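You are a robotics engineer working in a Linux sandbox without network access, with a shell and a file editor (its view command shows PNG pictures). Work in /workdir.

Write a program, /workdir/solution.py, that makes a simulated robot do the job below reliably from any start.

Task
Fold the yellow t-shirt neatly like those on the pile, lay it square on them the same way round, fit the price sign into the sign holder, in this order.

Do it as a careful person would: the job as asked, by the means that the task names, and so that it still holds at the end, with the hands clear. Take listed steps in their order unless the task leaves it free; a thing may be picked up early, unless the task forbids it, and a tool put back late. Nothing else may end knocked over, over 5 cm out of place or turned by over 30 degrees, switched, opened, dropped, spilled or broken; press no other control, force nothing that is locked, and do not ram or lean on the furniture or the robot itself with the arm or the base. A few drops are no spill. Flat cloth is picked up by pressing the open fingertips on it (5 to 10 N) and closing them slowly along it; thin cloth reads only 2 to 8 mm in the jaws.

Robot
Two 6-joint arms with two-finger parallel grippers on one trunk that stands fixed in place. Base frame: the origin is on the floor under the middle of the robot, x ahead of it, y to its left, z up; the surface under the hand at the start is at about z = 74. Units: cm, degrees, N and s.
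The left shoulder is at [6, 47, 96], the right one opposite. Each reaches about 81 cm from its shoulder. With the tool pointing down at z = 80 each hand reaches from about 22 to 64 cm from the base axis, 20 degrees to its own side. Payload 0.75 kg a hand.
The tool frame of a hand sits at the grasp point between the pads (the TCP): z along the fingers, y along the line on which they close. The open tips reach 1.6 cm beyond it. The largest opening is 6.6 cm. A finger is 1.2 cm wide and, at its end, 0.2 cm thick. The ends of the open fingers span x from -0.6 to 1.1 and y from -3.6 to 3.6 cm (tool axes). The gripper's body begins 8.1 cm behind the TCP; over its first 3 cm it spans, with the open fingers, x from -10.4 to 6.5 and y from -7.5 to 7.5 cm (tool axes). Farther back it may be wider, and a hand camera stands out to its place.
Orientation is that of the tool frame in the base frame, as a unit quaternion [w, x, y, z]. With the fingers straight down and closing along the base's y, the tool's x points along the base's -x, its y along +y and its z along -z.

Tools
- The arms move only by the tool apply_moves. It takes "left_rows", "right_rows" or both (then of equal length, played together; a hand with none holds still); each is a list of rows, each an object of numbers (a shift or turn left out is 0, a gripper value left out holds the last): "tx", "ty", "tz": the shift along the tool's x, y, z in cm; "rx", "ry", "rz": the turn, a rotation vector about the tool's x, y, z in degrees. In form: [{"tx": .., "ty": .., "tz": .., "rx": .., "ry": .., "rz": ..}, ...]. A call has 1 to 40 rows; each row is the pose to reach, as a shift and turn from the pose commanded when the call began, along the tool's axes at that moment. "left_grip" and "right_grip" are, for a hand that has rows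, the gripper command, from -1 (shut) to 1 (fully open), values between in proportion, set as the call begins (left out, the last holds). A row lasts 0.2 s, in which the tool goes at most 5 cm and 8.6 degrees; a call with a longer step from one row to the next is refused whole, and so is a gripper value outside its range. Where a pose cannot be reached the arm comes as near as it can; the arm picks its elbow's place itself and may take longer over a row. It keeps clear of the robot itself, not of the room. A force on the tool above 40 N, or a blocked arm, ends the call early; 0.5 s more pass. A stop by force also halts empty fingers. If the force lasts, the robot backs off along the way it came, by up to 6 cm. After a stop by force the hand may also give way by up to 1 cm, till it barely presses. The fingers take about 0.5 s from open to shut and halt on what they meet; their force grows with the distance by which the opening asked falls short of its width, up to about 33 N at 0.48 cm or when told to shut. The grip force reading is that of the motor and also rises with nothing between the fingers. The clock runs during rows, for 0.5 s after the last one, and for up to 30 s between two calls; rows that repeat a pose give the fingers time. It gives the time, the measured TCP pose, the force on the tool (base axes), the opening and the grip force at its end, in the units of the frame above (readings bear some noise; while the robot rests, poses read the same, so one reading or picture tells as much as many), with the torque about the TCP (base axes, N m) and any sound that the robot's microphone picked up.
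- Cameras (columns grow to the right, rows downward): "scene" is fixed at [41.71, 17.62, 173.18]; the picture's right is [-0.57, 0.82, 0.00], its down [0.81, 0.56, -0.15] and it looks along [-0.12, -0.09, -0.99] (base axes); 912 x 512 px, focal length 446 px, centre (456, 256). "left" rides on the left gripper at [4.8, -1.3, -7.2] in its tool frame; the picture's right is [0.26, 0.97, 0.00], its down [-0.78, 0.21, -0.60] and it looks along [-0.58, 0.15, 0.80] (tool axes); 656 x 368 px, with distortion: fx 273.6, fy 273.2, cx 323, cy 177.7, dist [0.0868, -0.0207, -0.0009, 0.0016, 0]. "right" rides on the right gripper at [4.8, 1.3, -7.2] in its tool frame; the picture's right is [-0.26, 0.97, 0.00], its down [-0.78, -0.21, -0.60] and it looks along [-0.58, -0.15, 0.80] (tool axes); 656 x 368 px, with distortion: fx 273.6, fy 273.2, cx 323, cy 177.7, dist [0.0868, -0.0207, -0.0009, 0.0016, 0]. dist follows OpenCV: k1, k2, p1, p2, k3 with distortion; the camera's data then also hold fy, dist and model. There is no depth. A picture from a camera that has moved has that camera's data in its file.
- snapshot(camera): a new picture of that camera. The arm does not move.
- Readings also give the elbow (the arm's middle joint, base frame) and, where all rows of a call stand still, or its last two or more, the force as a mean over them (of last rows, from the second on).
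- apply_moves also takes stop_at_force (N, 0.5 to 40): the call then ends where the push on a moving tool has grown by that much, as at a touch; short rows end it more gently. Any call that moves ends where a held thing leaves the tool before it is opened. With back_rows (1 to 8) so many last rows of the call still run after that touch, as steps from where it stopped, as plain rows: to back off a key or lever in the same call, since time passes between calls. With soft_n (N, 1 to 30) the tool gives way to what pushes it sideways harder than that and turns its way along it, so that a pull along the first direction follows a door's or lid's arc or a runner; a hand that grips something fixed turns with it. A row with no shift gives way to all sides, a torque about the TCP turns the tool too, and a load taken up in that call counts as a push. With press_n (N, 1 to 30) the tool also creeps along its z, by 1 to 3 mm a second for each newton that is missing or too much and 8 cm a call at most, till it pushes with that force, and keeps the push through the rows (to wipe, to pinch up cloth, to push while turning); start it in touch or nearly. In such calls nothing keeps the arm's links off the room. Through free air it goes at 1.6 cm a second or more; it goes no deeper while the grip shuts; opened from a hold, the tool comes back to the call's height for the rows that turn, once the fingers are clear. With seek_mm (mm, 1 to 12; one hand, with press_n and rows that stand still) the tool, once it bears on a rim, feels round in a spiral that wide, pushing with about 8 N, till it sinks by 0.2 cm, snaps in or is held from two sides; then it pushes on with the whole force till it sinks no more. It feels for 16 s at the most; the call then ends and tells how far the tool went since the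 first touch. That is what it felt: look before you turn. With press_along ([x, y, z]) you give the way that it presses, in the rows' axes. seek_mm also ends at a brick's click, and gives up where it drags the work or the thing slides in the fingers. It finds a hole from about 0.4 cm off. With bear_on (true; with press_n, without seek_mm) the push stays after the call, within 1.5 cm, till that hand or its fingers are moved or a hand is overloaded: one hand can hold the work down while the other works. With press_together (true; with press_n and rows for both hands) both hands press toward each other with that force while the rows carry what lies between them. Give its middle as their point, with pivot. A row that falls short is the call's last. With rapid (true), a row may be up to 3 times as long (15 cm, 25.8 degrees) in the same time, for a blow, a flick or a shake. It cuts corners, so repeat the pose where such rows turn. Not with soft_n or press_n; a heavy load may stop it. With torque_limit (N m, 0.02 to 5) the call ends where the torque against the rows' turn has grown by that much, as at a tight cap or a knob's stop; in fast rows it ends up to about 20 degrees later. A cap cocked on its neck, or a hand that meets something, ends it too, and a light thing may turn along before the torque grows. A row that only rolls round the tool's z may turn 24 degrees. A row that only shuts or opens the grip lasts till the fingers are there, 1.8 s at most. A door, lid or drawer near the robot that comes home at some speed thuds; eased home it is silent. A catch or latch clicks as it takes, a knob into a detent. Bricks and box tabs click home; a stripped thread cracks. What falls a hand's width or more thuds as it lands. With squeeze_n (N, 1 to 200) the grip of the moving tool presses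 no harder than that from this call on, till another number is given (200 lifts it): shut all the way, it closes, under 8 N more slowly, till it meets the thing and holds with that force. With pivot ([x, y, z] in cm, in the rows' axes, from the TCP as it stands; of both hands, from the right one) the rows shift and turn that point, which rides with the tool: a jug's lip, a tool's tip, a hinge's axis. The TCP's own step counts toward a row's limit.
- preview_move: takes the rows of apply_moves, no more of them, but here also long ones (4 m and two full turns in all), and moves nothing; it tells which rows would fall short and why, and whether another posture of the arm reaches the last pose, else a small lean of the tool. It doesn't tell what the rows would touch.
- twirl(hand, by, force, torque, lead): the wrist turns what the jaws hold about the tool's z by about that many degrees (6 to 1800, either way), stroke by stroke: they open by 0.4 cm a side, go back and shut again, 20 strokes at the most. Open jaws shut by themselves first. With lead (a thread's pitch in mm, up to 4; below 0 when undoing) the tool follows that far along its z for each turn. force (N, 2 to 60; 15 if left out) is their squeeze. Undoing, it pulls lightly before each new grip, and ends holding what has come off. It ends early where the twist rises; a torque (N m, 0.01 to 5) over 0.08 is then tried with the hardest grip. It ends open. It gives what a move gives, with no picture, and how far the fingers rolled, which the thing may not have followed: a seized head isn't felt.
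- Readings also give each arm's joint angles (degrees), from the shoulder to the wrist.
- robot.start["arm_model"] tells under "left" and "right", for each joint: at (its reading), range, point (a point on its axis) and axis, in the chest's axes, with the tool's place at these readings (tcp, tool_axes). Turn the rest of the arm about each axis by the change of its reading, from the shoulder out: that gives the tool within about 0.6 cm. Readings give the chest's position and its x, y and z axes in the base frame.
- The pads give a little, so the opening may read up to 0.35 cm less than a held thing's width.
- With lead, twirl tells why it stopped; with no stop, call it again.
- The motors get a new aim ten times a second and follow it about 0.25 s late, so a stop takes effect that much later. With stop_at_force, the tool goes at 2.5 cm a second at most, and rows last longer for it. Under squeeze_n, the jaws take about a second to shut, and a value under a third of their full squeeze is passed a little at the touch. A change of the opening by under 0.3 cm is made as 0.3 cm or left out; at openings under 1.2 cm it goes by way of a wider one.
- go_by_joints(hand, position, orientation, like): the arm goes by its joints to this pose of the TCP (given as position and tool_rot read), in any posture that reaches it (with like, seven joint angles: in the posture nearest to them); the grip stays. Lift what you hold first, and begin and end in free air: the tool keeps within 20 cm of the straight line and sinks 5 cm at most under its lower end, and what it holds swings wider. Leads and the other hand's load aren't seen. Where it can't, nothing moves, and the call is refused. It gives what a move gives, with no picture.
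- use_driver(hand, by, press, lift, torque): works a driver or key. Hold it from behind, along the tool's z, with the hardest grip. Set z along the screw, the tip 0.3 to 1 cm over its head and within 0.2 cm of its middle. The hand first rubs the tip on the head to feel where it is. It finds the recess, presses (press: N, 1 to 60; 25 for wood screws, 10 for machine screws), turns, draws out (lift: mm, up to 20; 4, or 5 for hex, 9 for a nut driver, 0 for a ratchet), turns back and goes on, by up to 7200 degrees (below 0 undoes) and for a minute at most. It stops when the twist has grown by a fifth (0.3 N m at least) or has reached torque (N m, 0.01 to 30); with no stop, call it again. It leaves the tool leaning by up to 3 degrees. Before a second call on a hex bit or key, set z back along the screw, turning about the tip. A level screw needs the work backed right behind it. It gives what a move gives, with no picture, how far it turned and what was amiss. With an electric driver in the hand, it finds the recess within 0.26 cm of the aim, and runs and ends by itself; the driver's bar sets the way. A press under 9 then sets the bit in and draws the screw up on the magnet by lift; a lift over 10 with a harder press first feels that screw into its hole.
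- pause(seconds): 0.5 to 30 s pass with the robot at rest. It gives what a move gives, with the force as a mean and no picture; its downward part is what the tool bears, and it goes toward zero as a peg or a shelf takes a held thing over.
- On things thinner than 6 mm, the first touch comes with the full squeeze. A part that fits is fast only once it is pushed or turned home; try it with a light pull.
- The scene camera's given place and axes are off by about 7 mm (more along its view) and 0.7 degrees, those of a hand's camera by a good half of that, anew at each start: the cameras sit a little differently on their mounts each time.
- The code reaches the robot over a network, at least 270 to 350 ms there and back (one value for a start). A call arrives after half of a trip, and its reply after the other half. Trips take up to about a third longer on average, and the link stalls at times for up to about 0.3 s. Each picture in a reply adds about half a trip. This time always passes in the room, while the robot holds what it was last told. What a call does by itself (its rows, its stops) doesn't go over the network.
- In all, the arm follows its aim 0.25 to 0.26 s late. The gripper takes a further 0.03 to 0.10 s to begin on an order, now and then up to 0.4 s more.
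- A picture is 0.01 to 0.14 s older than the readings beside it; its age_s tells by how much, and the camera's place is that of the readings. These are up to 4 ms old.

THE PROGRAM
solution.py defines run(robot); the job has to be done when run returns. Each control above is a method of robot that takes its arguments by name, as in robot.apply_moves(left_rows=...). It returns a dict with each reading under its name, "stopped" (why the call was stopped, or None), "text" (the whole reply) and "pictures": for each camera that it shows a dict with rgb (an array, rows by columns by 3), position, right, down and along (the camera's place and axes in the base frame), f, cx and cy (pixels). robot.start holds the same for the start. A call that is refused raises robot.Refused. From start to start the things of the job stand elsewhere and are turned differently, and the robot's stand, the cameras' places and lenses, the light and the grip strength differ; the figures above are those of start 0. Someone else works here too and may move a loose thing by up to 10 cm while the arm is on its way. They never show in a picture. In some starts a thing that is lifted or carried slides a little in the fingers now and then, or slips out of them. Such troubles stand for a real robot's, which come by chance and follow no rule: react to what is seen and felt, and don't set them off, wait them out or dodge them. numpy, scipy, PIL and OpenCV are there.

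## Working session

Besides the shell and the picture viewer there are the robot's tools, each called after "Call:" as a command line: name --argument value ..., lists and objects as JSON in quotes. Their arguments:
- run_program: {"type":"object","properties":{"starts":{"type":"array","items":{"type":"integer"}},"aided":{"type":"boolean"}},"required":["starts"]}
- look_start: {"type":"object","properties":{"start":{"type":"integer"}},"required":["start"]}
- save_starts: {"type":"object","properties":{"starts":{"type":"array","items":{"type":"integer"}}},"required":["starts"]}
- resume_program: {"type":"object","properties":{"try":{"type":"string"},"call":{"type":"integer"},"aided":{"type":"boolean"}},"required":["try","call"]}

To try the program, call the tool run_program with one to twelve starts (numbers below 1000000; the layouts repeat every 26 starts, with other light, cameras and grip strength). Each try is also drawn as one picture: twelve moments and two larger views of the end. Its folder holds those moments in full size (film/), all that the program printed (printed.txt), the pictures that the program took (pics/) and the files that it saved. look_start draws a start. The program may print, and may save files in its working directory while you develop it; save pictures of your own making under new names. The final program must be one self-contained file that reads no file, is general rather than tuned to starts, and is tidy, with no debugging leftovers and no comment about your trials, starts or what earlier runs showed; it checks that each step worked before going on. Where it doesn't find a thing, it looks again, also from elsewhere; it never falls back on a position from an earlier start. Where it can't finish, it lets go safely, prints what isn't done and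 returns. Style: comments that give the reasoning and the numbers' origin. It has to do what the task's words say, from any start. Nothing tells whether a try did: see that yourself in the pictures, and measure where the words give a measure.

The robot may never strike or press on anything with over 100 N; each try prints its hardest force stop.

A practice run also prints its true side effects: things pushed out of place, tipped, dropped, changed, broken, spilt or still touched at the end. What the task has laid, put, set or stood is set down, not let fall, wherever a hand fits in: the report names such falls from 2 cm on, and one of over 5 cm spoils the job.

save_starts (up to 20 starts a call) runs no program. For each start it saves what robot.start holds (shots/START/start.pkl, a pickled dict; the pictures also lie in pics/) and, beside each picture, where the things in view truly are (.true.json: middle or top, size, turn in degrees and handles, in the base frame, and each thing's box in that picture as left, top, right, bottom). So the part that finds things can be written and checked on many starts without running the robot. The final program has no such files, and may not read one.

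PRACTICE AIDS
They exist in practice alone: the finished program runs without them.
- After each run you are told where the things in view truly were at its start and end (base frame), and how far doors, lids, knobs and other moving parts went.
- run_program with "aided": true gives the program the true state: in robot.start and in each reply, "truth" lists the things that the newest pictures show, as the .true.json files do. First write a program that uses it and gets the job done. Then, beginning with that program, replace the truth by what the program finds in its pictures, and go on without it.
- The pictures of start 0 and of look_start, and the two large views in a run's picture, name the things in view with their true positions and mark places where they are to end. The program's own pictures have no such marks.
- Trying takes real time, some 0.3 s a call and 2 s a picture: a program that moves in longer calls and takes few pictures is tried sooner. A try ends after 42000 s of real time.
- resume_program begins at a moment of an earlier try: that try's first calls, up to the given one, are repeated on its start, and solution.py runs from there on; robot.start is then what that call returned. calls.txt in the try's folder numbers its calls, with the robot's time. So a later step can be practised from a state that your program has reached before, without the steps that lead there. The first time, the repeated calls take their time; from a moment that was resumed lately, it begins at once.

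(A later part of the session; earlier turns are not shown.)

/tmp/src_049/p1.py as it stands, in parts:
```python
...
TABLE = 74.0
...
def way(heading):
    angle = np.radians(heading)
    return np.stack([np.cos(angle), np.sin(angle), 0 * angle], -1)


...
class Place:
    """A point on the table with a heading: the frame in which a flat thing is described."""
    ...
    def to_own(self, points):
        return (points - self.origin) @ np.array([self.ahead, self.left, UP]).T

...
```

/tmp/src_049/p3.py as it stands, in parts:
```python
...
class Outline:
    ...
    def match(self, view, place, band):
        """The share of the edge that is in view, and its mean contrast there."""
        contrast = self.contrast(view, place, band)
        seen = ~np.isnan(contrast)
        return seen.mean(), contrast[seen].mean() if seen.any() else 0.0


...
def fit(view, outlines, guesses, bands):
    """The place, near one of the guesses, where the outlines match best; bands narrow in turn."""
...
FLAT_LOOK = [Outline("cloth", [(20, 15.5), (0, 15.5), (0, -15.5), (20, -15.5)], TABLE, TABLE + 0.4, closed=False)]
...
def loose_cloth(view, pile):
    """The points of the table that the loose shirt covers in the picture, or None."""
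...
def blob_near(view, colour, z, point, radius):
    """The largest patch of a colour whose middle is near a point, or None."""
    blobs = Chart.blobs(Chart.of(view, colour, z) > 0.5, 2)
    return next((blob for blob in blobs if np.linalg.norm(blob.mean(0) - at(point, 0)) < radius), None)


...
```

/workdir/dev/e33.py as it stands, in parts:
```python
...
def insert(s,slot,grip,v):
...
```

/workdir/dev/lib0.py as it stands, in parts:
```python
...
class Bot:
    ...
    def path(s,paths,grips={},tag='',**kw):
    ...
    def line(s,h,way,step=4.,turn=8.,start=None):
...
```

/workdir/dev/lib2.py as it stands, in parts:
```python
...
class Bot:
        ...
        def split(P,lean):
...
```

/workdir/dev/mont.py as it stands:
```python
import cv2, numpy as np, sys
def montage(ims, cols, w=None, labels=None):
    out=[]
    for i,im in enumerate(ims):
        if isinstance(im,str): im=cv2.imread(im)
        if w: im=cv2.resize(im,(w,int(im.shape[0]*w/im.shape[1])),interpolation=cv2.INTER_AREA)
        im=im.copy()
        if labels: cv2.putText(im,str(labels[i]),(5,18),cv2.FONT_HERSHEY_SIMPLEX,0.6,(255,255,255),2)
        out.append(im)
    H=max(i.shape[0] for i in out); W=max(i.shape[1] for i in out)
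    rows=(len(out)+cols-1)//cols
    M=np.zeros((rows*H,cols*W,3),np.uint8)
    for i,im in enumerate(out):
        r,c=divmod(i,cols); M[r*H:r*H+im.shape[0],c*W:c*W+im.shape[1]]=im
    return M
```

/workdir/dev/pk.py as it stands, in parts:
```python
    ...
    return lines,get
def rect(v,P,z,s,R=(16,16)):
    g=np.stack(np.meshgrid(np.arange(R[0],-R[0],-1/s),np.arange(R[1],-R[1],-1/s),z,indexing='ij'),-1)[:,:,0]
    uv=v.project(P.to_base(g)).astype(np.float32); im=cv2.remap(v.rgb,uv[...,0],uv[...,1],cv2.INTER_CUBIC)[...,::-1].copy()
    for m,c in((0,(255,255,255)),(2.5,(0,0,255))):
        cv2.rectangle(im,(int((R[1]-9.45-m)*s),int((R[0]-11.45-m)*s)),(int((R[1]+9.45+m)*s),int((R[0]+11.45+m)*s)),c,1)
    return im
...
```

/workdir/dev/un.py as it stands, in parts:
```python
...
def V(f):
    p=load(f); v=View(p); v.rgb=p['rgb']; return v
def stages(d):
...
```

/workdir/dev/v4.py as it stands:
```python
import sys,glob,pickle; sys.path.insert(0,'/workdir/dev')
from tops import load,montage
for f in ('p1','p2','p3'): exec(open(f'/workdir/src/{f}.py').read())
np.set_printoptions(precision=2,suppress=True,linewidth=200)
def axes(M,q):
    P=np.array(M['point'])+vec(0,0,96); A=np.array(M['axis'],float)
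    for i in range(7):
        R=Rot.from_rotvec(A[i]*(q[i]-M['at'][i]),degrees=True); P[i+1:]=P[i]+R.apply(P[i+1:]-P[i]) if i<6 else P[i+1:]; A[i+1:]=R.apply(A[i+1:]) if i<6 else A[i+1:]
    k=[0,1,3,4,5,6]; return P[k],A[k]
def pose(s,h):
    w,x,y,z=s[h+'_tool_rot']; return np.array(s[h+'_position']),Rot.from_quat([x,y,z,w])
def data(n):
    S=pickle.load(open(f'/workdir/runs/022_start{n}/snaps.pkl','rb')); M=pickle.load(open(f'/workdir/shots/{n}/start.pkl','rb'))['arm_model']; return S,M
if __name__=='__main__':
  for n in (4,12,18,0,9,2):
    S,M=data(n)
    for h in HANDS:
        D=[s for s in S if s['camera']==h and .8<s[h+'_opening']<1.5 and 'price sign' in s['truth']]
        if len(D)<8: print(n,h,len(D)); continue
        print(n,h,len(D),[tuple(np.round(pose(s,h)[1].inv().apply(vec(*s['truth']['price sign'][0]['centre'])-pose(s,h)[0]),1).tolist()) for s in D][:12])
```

```bash
cd /workdir; cat > dev/xf.py <<'EOF'
"""xf.py RUNS: flat picture measures against the doubled picture's"""
import sys; sys.path.insert(0,'/workdir/dev')
from un import *
np.set_printoptions(precision=1,suppress=True,linewidth=220,sign=' ',floatmode='fixed')
def flat_fit(v,P):
    best=None
    cloth=loose_cloth(v,P)
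    c=cloth.mean(0)
    gs=[]
    for h in range(-60,61,10):
        gs+= [Place(c-way(h)*a+way(h+90)*b,h) for a in (12,15,18,21) for b in (-4,0,4)]
    return fit(v,FLAT_LOOK,gs,(2,1,0.5))
if __name__=='__main__':
  L=[]
  for run in sys.argv[1:]:
    for d in sorted(glob.glob(f'/workdir/runs/{run}_start*')):
        S=stages(d); n=d.split('start')[1]
        if 'doubled' not in S: continue
        P=Place(*S['pile']); v=V(S['flat']); hem=flat_fit(v,P)
        m=blob_near(v,'mountain',TABLE+1,hem(27,2.5),7); s=blob_near(v,'sun',TABLE+1,hem(30,-2.5),7)
        f=lambda b,q: np.nan if b is None else np.percentile(hem.to_own(b)[:,0],q)
        print(run,n,os.path.basename(S['flat'])[:3],os.path.basename(S['doubled'])[:3],'head %.0f'%hem.heading,'foot %.1f top %.1f sun %.1f'%(f(m,5),f(m,97),f(s,50)), 'match',np.array(FLAT_LOOK[0].match(v,hem,1))*10)
        im=rect(v,Place(hem(18),hem.heading),74.5,7,(25,28))
        for a,c in ((0,(255,0,0)),(22.2,(0,255,0)),(25.5,(255,255,0))):
            y=int((25+18-a)*7); cv2.line(im,(0,y),(60,y),c,1); cv2.line(im,(im.shape[1]-60,y),(im.shape[1],y),c,1)
        L.append((im,n))
  cv2.imwrite('/workdir/view/a.jpg',montage([a for a,_ in L],4,None,[b for _,b in L]))
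EOF
sed -i 's/^def rect(v,P,z,s,R=(16,16)):/def rect(v,P,z,s,R=(16,16),marks=True):/; s/    for m,c in((0,(255,255,255)),(2.5,(0,0,255))):/    for m,c in((0,(255,255,255)),(2.5,(0,0,255)))[:2*marks]:/' dev/pk.py
sed -i 's/74.5,7,(25,28))/74.5,7,(25,28),False)/' dev/xf.py
python3 dev/xf.py 047; python3 dev/xf.py 049
```

```text
047 234 082 122 head -37 foot 25.7 top 28.5 sun 30.1 match [ 10.0   7.8]
047 235 119 163 head -59 foot 25.7 top 28.6 sun 30.0 match [ 10.0   7.7]
047 236 081 124 head -53 foot 25.7 top 28.6 sun 29.9 match [ 10.0   7.1]
047 237 086 119 head -63 foot 26.0 top 29.1 sun 30.5 match [ 10.0   7.0]
047 238 121 155 head -47 foot 25.8 top 28.4 sun 29.7 match [ 10.0   6.2]
047 239 117 152 head -47 foot 26.2 top 28.9 sun 30.1 match [ 10.0   7.0]
047 240 079 114 head -61 foot 26.8 top 28.5 sun 30.2 match [ 10.0   6.1]
047 241 083 119 head -58 foot 25.7 top 28.6 sun 30.2 match [ 10.0   8.5]
047 242 087 123 head -24 foot 25.9 top 28.8 sun 30.0 match [ 10.0   6.6]
047 243 090 133 head -48 foot 25.9 top 28.7 sun 30.2 match [ 10.0   6.7]
047 244 074 112 head -60 foot 25.7 top 28.6 sun 29.9 match [ 10.0   6.3]
047 245 071 109 head -61 foot 26.8 top 28.6 sun 30.3 match [ 10.0   7.3]
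049 298 119 154 head -22 foot 25.5 top 28.5 sun nan match [ 10.0   5.8]
049 299 122 157 head 26 foot nan top nan sun nan match [ 10.0   7.3]
049 300 088 124 head -66 foot 25.4 top 28.3 sun 29.7 match [ 10.0   7.5]
049 301 115 149 head -49 foot 25.4 top 28.4 sun 29.6 match [ 10.0   6.8]
049 302 083 117 head -16 foot 25.9 top 28.4 sun nan match [ 10.0   6.2]
049 303 118 152 head -53 foot 26.0 top 29.0 sun 30.5 match [ 10.0   6.4]
049 304 119 160 head -48 foot 23.9 top 26.9 sun 28.5 match [ 10.0   4.0]
049 305 089 138 head -50 foot 25.9 top 28.8 sun 30.3 match [ 10.0   6.1]
049 306 088 124 head -21 foot 24.1 top 26.7 sun 27.8 match [ 10.0   8.1]
049 307 085 121 head 21 foot nan top nan sun nan match [ 10.0   6.7]
049 308 087 120 head -67 foot 26.7 top 28.5 sun 30.1 match [ 10.0   6.9]
049 310 125 159 head 37 foot nan top nan sun nan match [ 10.0   5.8]
```

View /workdir/view/a.jpg

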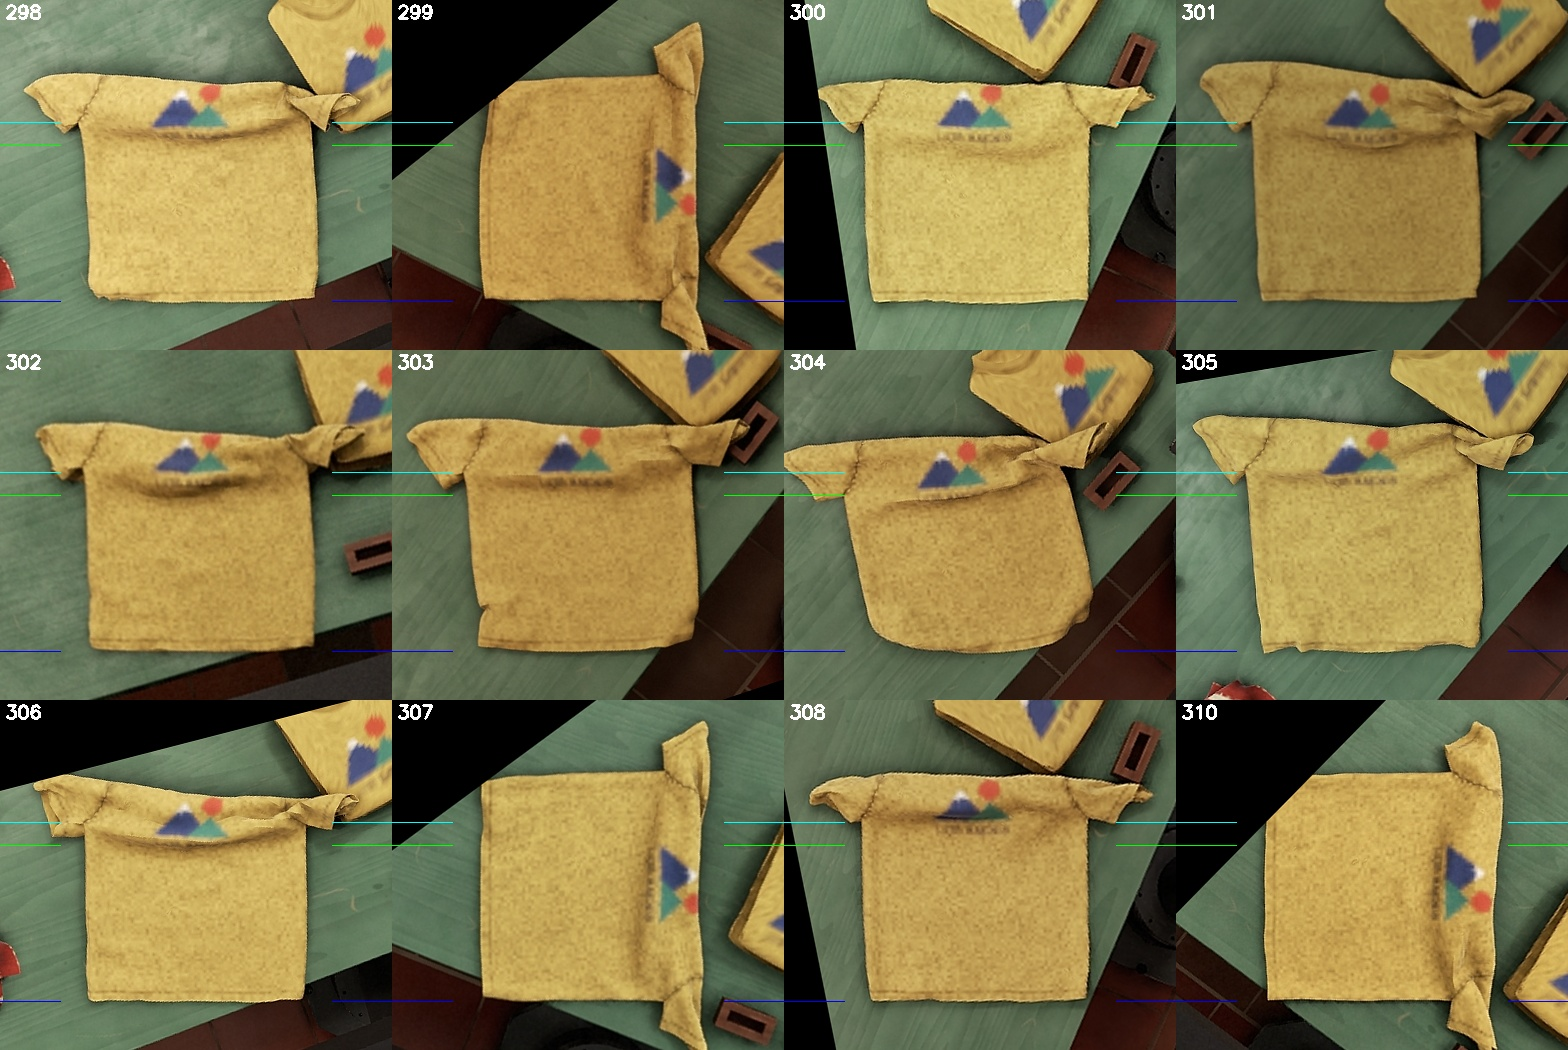

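```bash
cd /workdir; ls runs/049_start302 runs/049_start302/film | head -40; sed -n '84,120p' runs/049_start302/calls.txt | cut -c1-220; echo; sed -n '90,140p' runs/049_start305/calls.txt | cut -c1-160
```

```text
runs/049_start302:
calls.txt
film
film.png
pics
printed.txt
solution.py
un.pkl

runs/049_start302/film:
00_0s.png
01_19s.png
02_45s.png
03_71s.png
04_93s.png
05_123s.png
06_168s.png
07_206s.png
08_272s.png
09_296s.png
10_330s.png
11_369s.png
84 182.4 s apply_moves
85 184.2 s apply_moves
86 185.5 s apply_moves
87 186.5 s apply_moves
88 187.8 s apply_moves
89 189.4 s apply_moves
90 190.5 s apply_moves
91 192.0 s apply_moves
92 193.3 s apply_moves
93 196.2 s go_by_joints
94 198.6 s go_by_joints
95 199.2 s snapshot
96 199.9 s snapshot
97 205.6 s apply_moves
98 206.0 s snapshot
99 208.6 s apply_moves
100 210.1 s apply_moves
101 212.1 s apply_moves
102 213.9 s apply_moves
103 215.6 s apply_moves
104 216.7 s apply_moves
105 218.0 s apply_moves
106 219.9 s apply_moves
107 221.5 s apply_moves
108 222.8 s apply_moves
109 225.6 s apply_moves
110 227.0 s apply_moves
111 228.6 s apply_moves
112 230.2 s apply_moves
113 231.7 s apply_moves
114 233.6 s apply_moves
115 236.1 s apply_moves
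116 237.7 s apply_moves
117 240.2 s apply_moves
118 241.4 s apply_moves
119 243.6 s apply_moves
120 244.0 s snapshot

90 172.4 s apply_moves
91 173.9 s apply_moves
92 175.5 s apply_moves
93 176.9 s apply_moves
94 178.7 s apply_moves
95 180.8 s apply_moves
96 181.8 s apply_moves
97 183.6 s apply_moves
98 184.8 s apply_moves
99 188.0 s apply_moves
100 191.5 s apply_moves
101 193.0 s apply_moves
102 194.4 s apply_moves
103 195.8 s apply_moves
104 197.4 s apply_moves
105 199.1 s apply_moves
106 200.3 s apply_moves
107 201.3 s apply_moves
108 202.5 s apply_moves
109 204.2 s apply_moves
110 205.2 s apply_moves
111 206.6 s apply_moves
112 207.9 s apply_moves
113 210.8 s go_by_joints
114 213.1 s go_by_joints
115 213.4 s snapshot
116 214.0 s snapshot
117 220.1 s apply_moves
118 220.4 s snapshot
119 222.7 s apply_moves
120 224.1 s apply_moves
121 225.9 s apply_moves
122 227.8 s apply_moves
123 229.3 s apply_moves
124 230.3 s apply_moves
125 236.1 s apply_moves
126 237.6 s apply_moves
127 238.8 s apply_moves
128 240.7 s apply_moves
129 242.3 s apply_moves
130 243.3 s apply_moves
131 244.8 s apply_moves
132 250.6 s apply_moves
133 252.1 s apply_moves
134 253.3 s apply_moves
135 255.4 s apply_moves
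136 255.7 s snapshot
137 257.9 s apply_moves
138 259.1 s apply_moves
139 260.7 s apply_moves
140 262.1 s apply_moves
```

```bash
cd /workdir; python3 dev/un.py 049 "298 299 300 301 302 303 304 305 306 307 308 310" doubled 9 4
```

```text
(no output)
```

View /workdir/view/a.jpg

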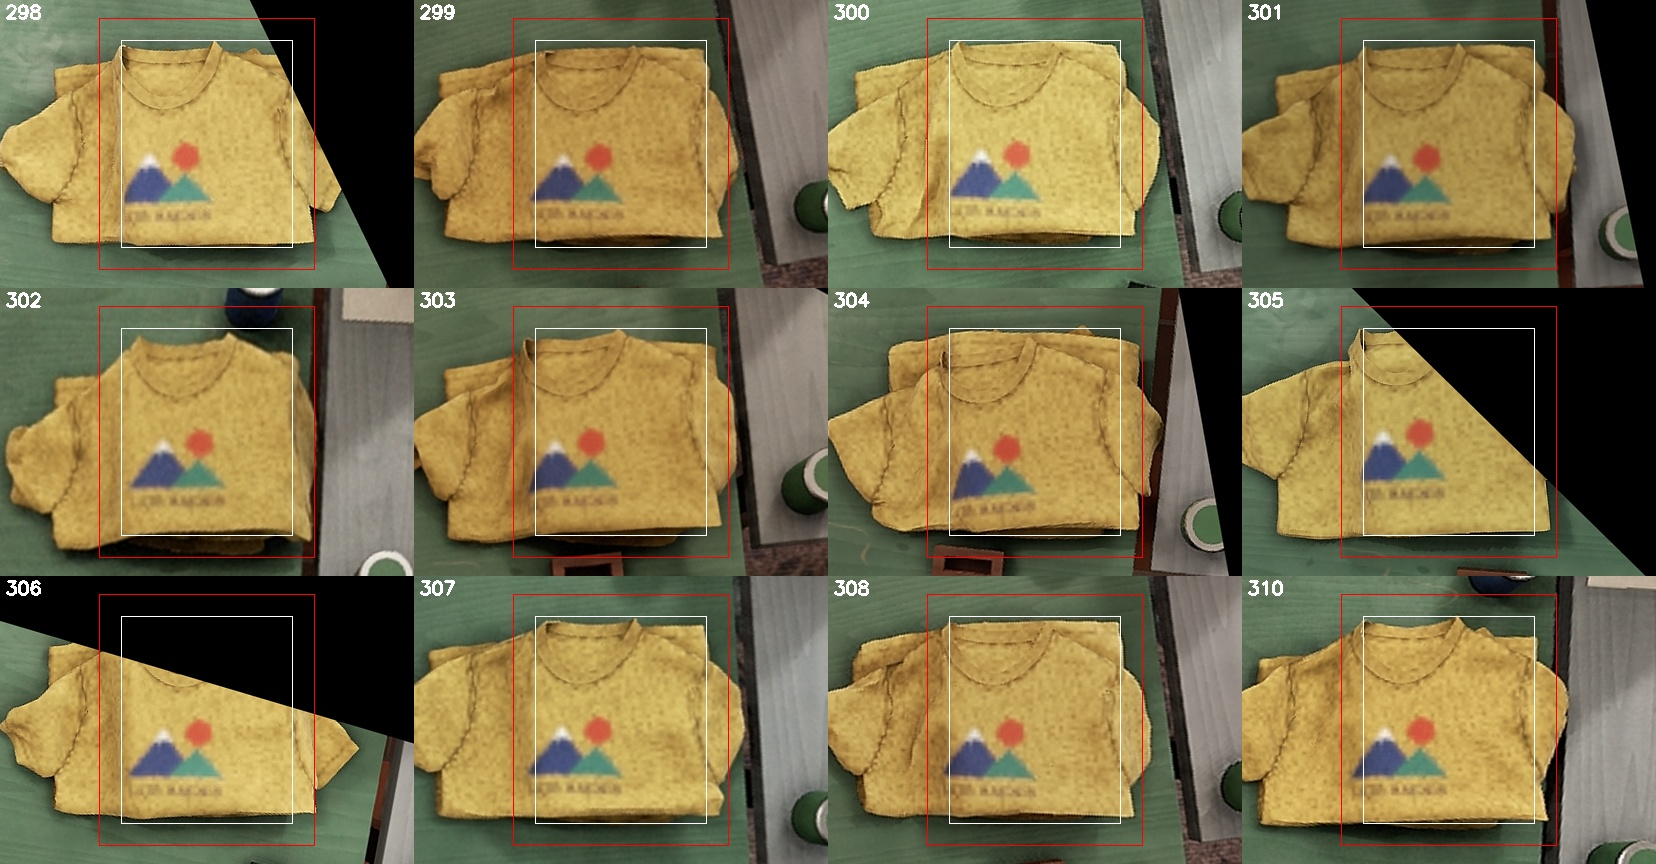

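```bash
cd /workdir; cat dev/dbl.py; ls runs | sed 's/_start.*//' | uniq -c | tail -18 | tr '\n' ' '; grep -n -A42 "^FLAT (" runs/046_start210/log.txt | cut -c1-260 | head -60
```

```text
"""dbl.py run: truth of the flat and doubled shirt in the found frames"""
from v4 import *; import re
def P(t): t=t.replace('h','').split(); return Place(vec(*map(float,t[:2])),float(t[2]))
for d in sorted(glob.glob(f'/workdir/runs/{sys.argv[1]}_*')):
    L=open(d+'/log.txt').read().split('\n'); own=None; out=[]
    for l in L:
        m=re.match(r"  snap \d+ scene \('own', (\[\[.*?\]\]), (\[.*?\])",l)
        if m: own=np.array(eval(m[1])+[eval(m[2])])
        if re.match(r'(FLAT|DOUBLED) \(',l) and own is not None and not any(o.startswith(l[:4]) for o in out):
            g,f=[P(t) for t in re.findall(r'\(([^)]*)\)',l)[:2]]; o=f.to_own(own)[:,:2].round(1)
            out.append(f"{l[:4]} off {g.to_own(f.origin)[:2].round(1)} {f.heading-g.heading:.0f} hem {o[0]} {o[1]} neck {o[4]}"+(' len '+l.split(')')[2].split()[0] if l[0]=='D' else ''))
    print(d.split('start')[1],' | '.join(out))
     12 031      12 032      12 033      12 034      12 035      12 036      12 037      10 038      12 039      12 040      12 041      12 043      12 044      12 045      12 046      12 047      12 048      12 049 97:FLAT (55.8 17.1 h-50.0) (45.1 30.7 h-51.7) 0.54 0.52245176 0.8 [20.1  -0.17 21.3   1.55]
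98-[75 views t=154.5 w=1456] l [ 31.5  33.8 111.6] e[-0.2  0.2 -0.4] F[-1  1 -1] o6.58 g0.1 q[99  1 90  0] 
99-  snap 76 left ([37.7, -30.6, 76.5], -76.0, 0)
100-[77 park t=157.2 w=1458] l [ 32.   61.7 109.7] e[-0.1 -0.1 -0.3] F[-1 -1 -3] o6.58 g0.0 q[95  0 96  0] 
101:FLAT (55.8 17.1 h-50.0) (41.3 35.6 h-54.6) 0.75 0.7332194 1.0 [26.81  2.38 28.32  4.12]
102-   FIND PILE (55.4 -7.8 h2.4) 1.0 0.7259882
103-[78 hover t=163.4 w=1463] l [65.5 25.9 92.1] e[-0.3  0.3 -0.9] F[-6  3 -1] o6.58 g0.1 q[39  0 72  0] | r [42.7  9.1 91.8] e[ 0.  -0.4 -1.2] F[-4 -7  0] o3.95 g0.0 q[38  0 61  0] 
104-  snap 79 scene ('own', [[55.0, 44.1, 74.2], [30.0, 25.9, 74.4], [39.7, -2.4, 74.1], [78.9, 23.0, 74.2]], [54.7, 18.1, 74.2], 76.9) ([55.9, -7.9], 2.0) ([55.7, -7.6], -1.0)
105-DISTURBED 0.0
106-[80 pinch t=166.8 w=1468] l [65.  25.9 77.9] e[-0.2  0.1 -0.4] F[ 0 -1  1] o3.5 g0.0 q[ 42 -23  65  70] | r [42.3  8.9 77.8] e[ 0.  -0.3 -0.6] F[1 0 2] o3.46 g0.1 q[ 42 -14  51  32] 
107-[81 pinch t=168.2 w=1491] l [65.2 25.9 76. ] e[-0.2  0.2 -0.2] F[-8  2  6] o3.46 g0.1 q[ 40 -24  64  71] | r [42.4  9.2 76.4] e[ 0.1 -0.3  0.1] F[-3 -6  8] o3.43 g0.0 q[ 41 -15  49  32] 
108-[82 pinch t=170.1 w=1546] l [65.4 25.8 76. ] e[ 0.   0.1 -0.2] F[-1 -1  7] o3.46 g0.0 q[ 40 -24  64  71] 
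109-[83 pinch t=172.2 w=1613] l [65.4 25.8 76. ] e[ 0. -0. -0.] F[-3  0  8] o1.33 g0.1 q[ 40 -24  64  71] 
110-[84 shut_on_cloth t=173.3 w=1643] l [65.5 25.7 75.9] e[ 0.1 -0.1  0.3] F[-2  0  8] o0.38 g1.7 q[ 40 -24  63  71] 
111-[85 shut_on_cloth t=174.3 w=1672] l [65.6 25.7 75.9] e[ 0.1 -0.1  0.3] F[-7  3  9] o0.53 g0.1 q[ 39 -24  64  71] 
112-[86 shut_on_cloth t=175.5 w=1710] l [65.6 25.6 75.9] e[ 0.2 -0.1  0.3] F[ 0 -1 11] o0.24 g22.1 q[ 39 -24  63  71] 
113-GRIP left [(0.38, 1.7), (0.24, 22.1)]
114-[87 pinch t=177.4 w=1763] r [42.4  9.3 76.4] e[ 0.1 -0.2  0.1] F[-1 -5  8] o3.43 g0.0 q[ 40 -15  49  32] 
115-[88 pinch t=179.0 w=1817] r [42.3  9.4 76.3] e[-0.1  0.1 -0. ] F[-3 -5  8] o1.15 g1.1 q[ 40 -15  49  32] 
116-[89 shut_on_cloth t=180.6 w=1875] r [42.4  9.5 76.3] e[0.  0.1 0.3] F[-4 -7 10] o0.35 g22.0 q[ 40 -15  49  32] 
117-GRIP right [(0.35, 22.0)]
118-DOUBLED PLAN (43.8 -5.0 h2.8) (55.2 -7.9 h2.8)
119-[90 carry t=183.9 w=1962] l [ 69.8  21.  108.8] e[ 0.3  0.  -2.2] F[-5  2 -2] o0.21 g21.9 q[36  1 53 58] | r [ 46.5   5.2 109.7] e[ 0.2  0.5 -3.6] F[-1  0 -2] o0.32 g22.0 q[37  0 60 17] 
120-[91 carry t=187.8 w=2029] l [ 69.   10.7 107.7] e[ 0.3  0.1 -1.6] F[ 0 -1  0] o0.21 g21.2 q[ 36   1  37 123] | r [ 69.8 -17.4 110.2] e[-0.2  0.1 -1.4] F[-7 -4 -3] o0.32 g22.3 q[ 40   0  42 -67] 
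121-[92 carry t=189.5 w=2055] l [ 68.9  10.7 101.8] e[ 0.1  0.1 -1.5] F[-6  4 -2] o0.21 g22.0 q[ 33   1  44 123] | r [ 69.7 -17.5 104.2] e[-0.2  0.  -1.5] F[-7 -3 -2] o0.32 g22.3 q[ 38   0  48 -67] 
122-   miss [ 1.2  -0.56 -0.84] [ 0.87  0.51 -1.03]
123-[93 carry t=191.1 w=2078] l [67.6 11.2 96.7] e[ 0.   0.1 -1.3] F[-7  4 -1] o0.21 g21.9 q[ 34   1  49 123] | r [ 68.8 -17.9  99.2] e[-0.3  0.1 -1.4] F[-7 -2 -2] o0.32 g22.0 q[ 36   0  55 -67] 
124-   miss [-0.22  0.08 -0.12] [-0.2   0.01 -0.17]
125-[94 carry t=192.6 w=2110] l [61.7 10.9 89.8] e[-0.1  0.1 -4. ] F[ 7 -4 -2] o0.21 g22.0 q[ 53   1  47 126] | r [ 63.2 -18.6  92.8] e[-0.1 -0.3 -3.6] F[6 3 0] o0.32 g21.5 q[ 62   0  46 -66] 
126-   miss [-0.35  0.14 -3.22] [-0.03 -0.49 -2.73]
127-[95 carry t=194.2 w=2150] l [54.5 10.6 86.1] e[-0.2  0.4 -3.4] F[ 4 -2 -2] o0.21 g22.1 q[ 79   1  31 130] | r [ 55.6 -18.5  88.9] e[-0.2 -0.4 -2.9] F[ 4  2 -2] o0.32 g22.0 q[ 89   0  30 -62] 
128-   miss [-0.15  0.18 -0.49] [-0.12  0.02 -0.15]
129-[96 carry t=196.0 w=2190] l [48.  10.4 80.7] e[-0.4  0.6 -2.9] F[ 4 -3 -1] o0.21 g22.0 q[ 96   2  16 133] | r [ 49.  -18.9  83.4] e[-0.5 -0.4 -2.4] F[ 5  2 -2] o0.32 g21.6 q[107  -1  14 -58] 
130-   miss [-0.24  0.18 -0.31] [-0.22  0.04 -0.1 ]
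131-[97 carry t=197.2 w=2211] l [45.7 10.1 79.3] e[-0.4  0.6 -2.5] F[ 4 -3 -2] o0.21 g22.0 q[ 99   2  14 135] | r [ 46.8 -19.   81.9] e[-0.4 -0.4 -2.1] F[ 4  3 -1] o0.32 g21.9 q[110   0  13 -58] 
132-   miss [-0.03 -0.   -0.04] [-0.03  0.01 -0.01]
133-[98 carry t=198.5 w=2234] l [43.6  9.9 78.6] e[-0.4  0.6 -2.6] F[ 3 -2 -3] o0.21 g21.5 q[102   1  14 137] | r [ 44.6 -19.2  81.4] e[-0.4 -0.4 -2.1] F[ 3  2 -2] o0.32 g21.5 q[114  -1  13 -56] 
134-   miss [-0.01  0.   -0.25] [-0.04 -0.01 -0.01]
135-[99 leave_fold t=199.8 w=2266] l [43.5  9.9 78.7] e[-0.4  0.5 -2.6] F[ 2 -2 -2] o2.48 g0.0 q[102   0  14 138] | r [ 44.6 -19.2  81.4] e[-0.4 -0.4 -2.1] F[ 3  2 -1] o2.52 g0.0 q[114  -1  13 -56] 
136-[100 leave_fold t=201.3 w=2272] l [40.1  9.8 79.7] e[-0.4  0.6 -2.5] F[ 3 -4 -1] o2.48 g0.1 q[107  -9  13 150] | r [ 41.2 -19.3  82.5] e[-0.4 -0.4 -1.9] F[ 2  2 -2] o2.52 g0.0 q[120  -9  12 -45] 
137-[101 release t=202.3 w=2273] l [40.1  9.8 79.7] e[-0.4  0.6 -2.5] F[ 3 -2 -1] o2.48 g0.1 q[107  -9  13 151] | r [ 41.1 -19.4  82.5] e[-0.4 -0.4 -1.9] F[ 1  2 -3] o2.52 g0.1 q[120  -9  12 -45] 
138-[102 release t=203.8 w=2274] l [40.1  9.6 88.3] e[-0.4  0.5 -2.8] F[ 1  0 -3] o2.48 g0.1 q[104  -4  27 145] | r [ 41.1 -19.3  91.1] e[-0.5 -0.4 -2.3] F[ 0 -1 -2] o2.52 g0.2 q[115  -4  28 -50] 
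139-[103 park t=205.0 w=2275] l [40.2  9.5 93.2] e[-0.2  0.4 -2.8] F[ 0  0 -2] o2.48 g0.0 q[100  -3  35 144] | r [ 41.2 -19.2  93.6] e[-0.4 -0.3 -2.4] F[ 0  0 -3] o2.52 g0.2 q[113  -3  33 -51] 
140-[104 park t=207.9 w=2278] l [ 32.5  61.9 108.6] e[ 0.3  0.1 -1.4] F[ 0  0 -2] o2.48 g0.0 q[95  0 96  1] 
141-[105 park t=210.3 w=2280] r [ 32.2 -61.9 108.7] e[ 0.3 -0.1 -1.3] F[ 0  0 -1] o2.52 g0.0 q[95  0 96  0] 
142-  snap 106 scene ('own', [[61.4, 5.7, 74.8], [65.9, -17.6, 76.2], [56.2, -18.7, 74.1], [56.8, 13.7, 74.1]], [65.3, -5.2, 78.9], 80.8)
143-DOUBLED (43.8 -5.0 h2.8) (43.6 -4.2 h-0.1) [-0.25  0.83] -4.84 1.0 0.7156393
```

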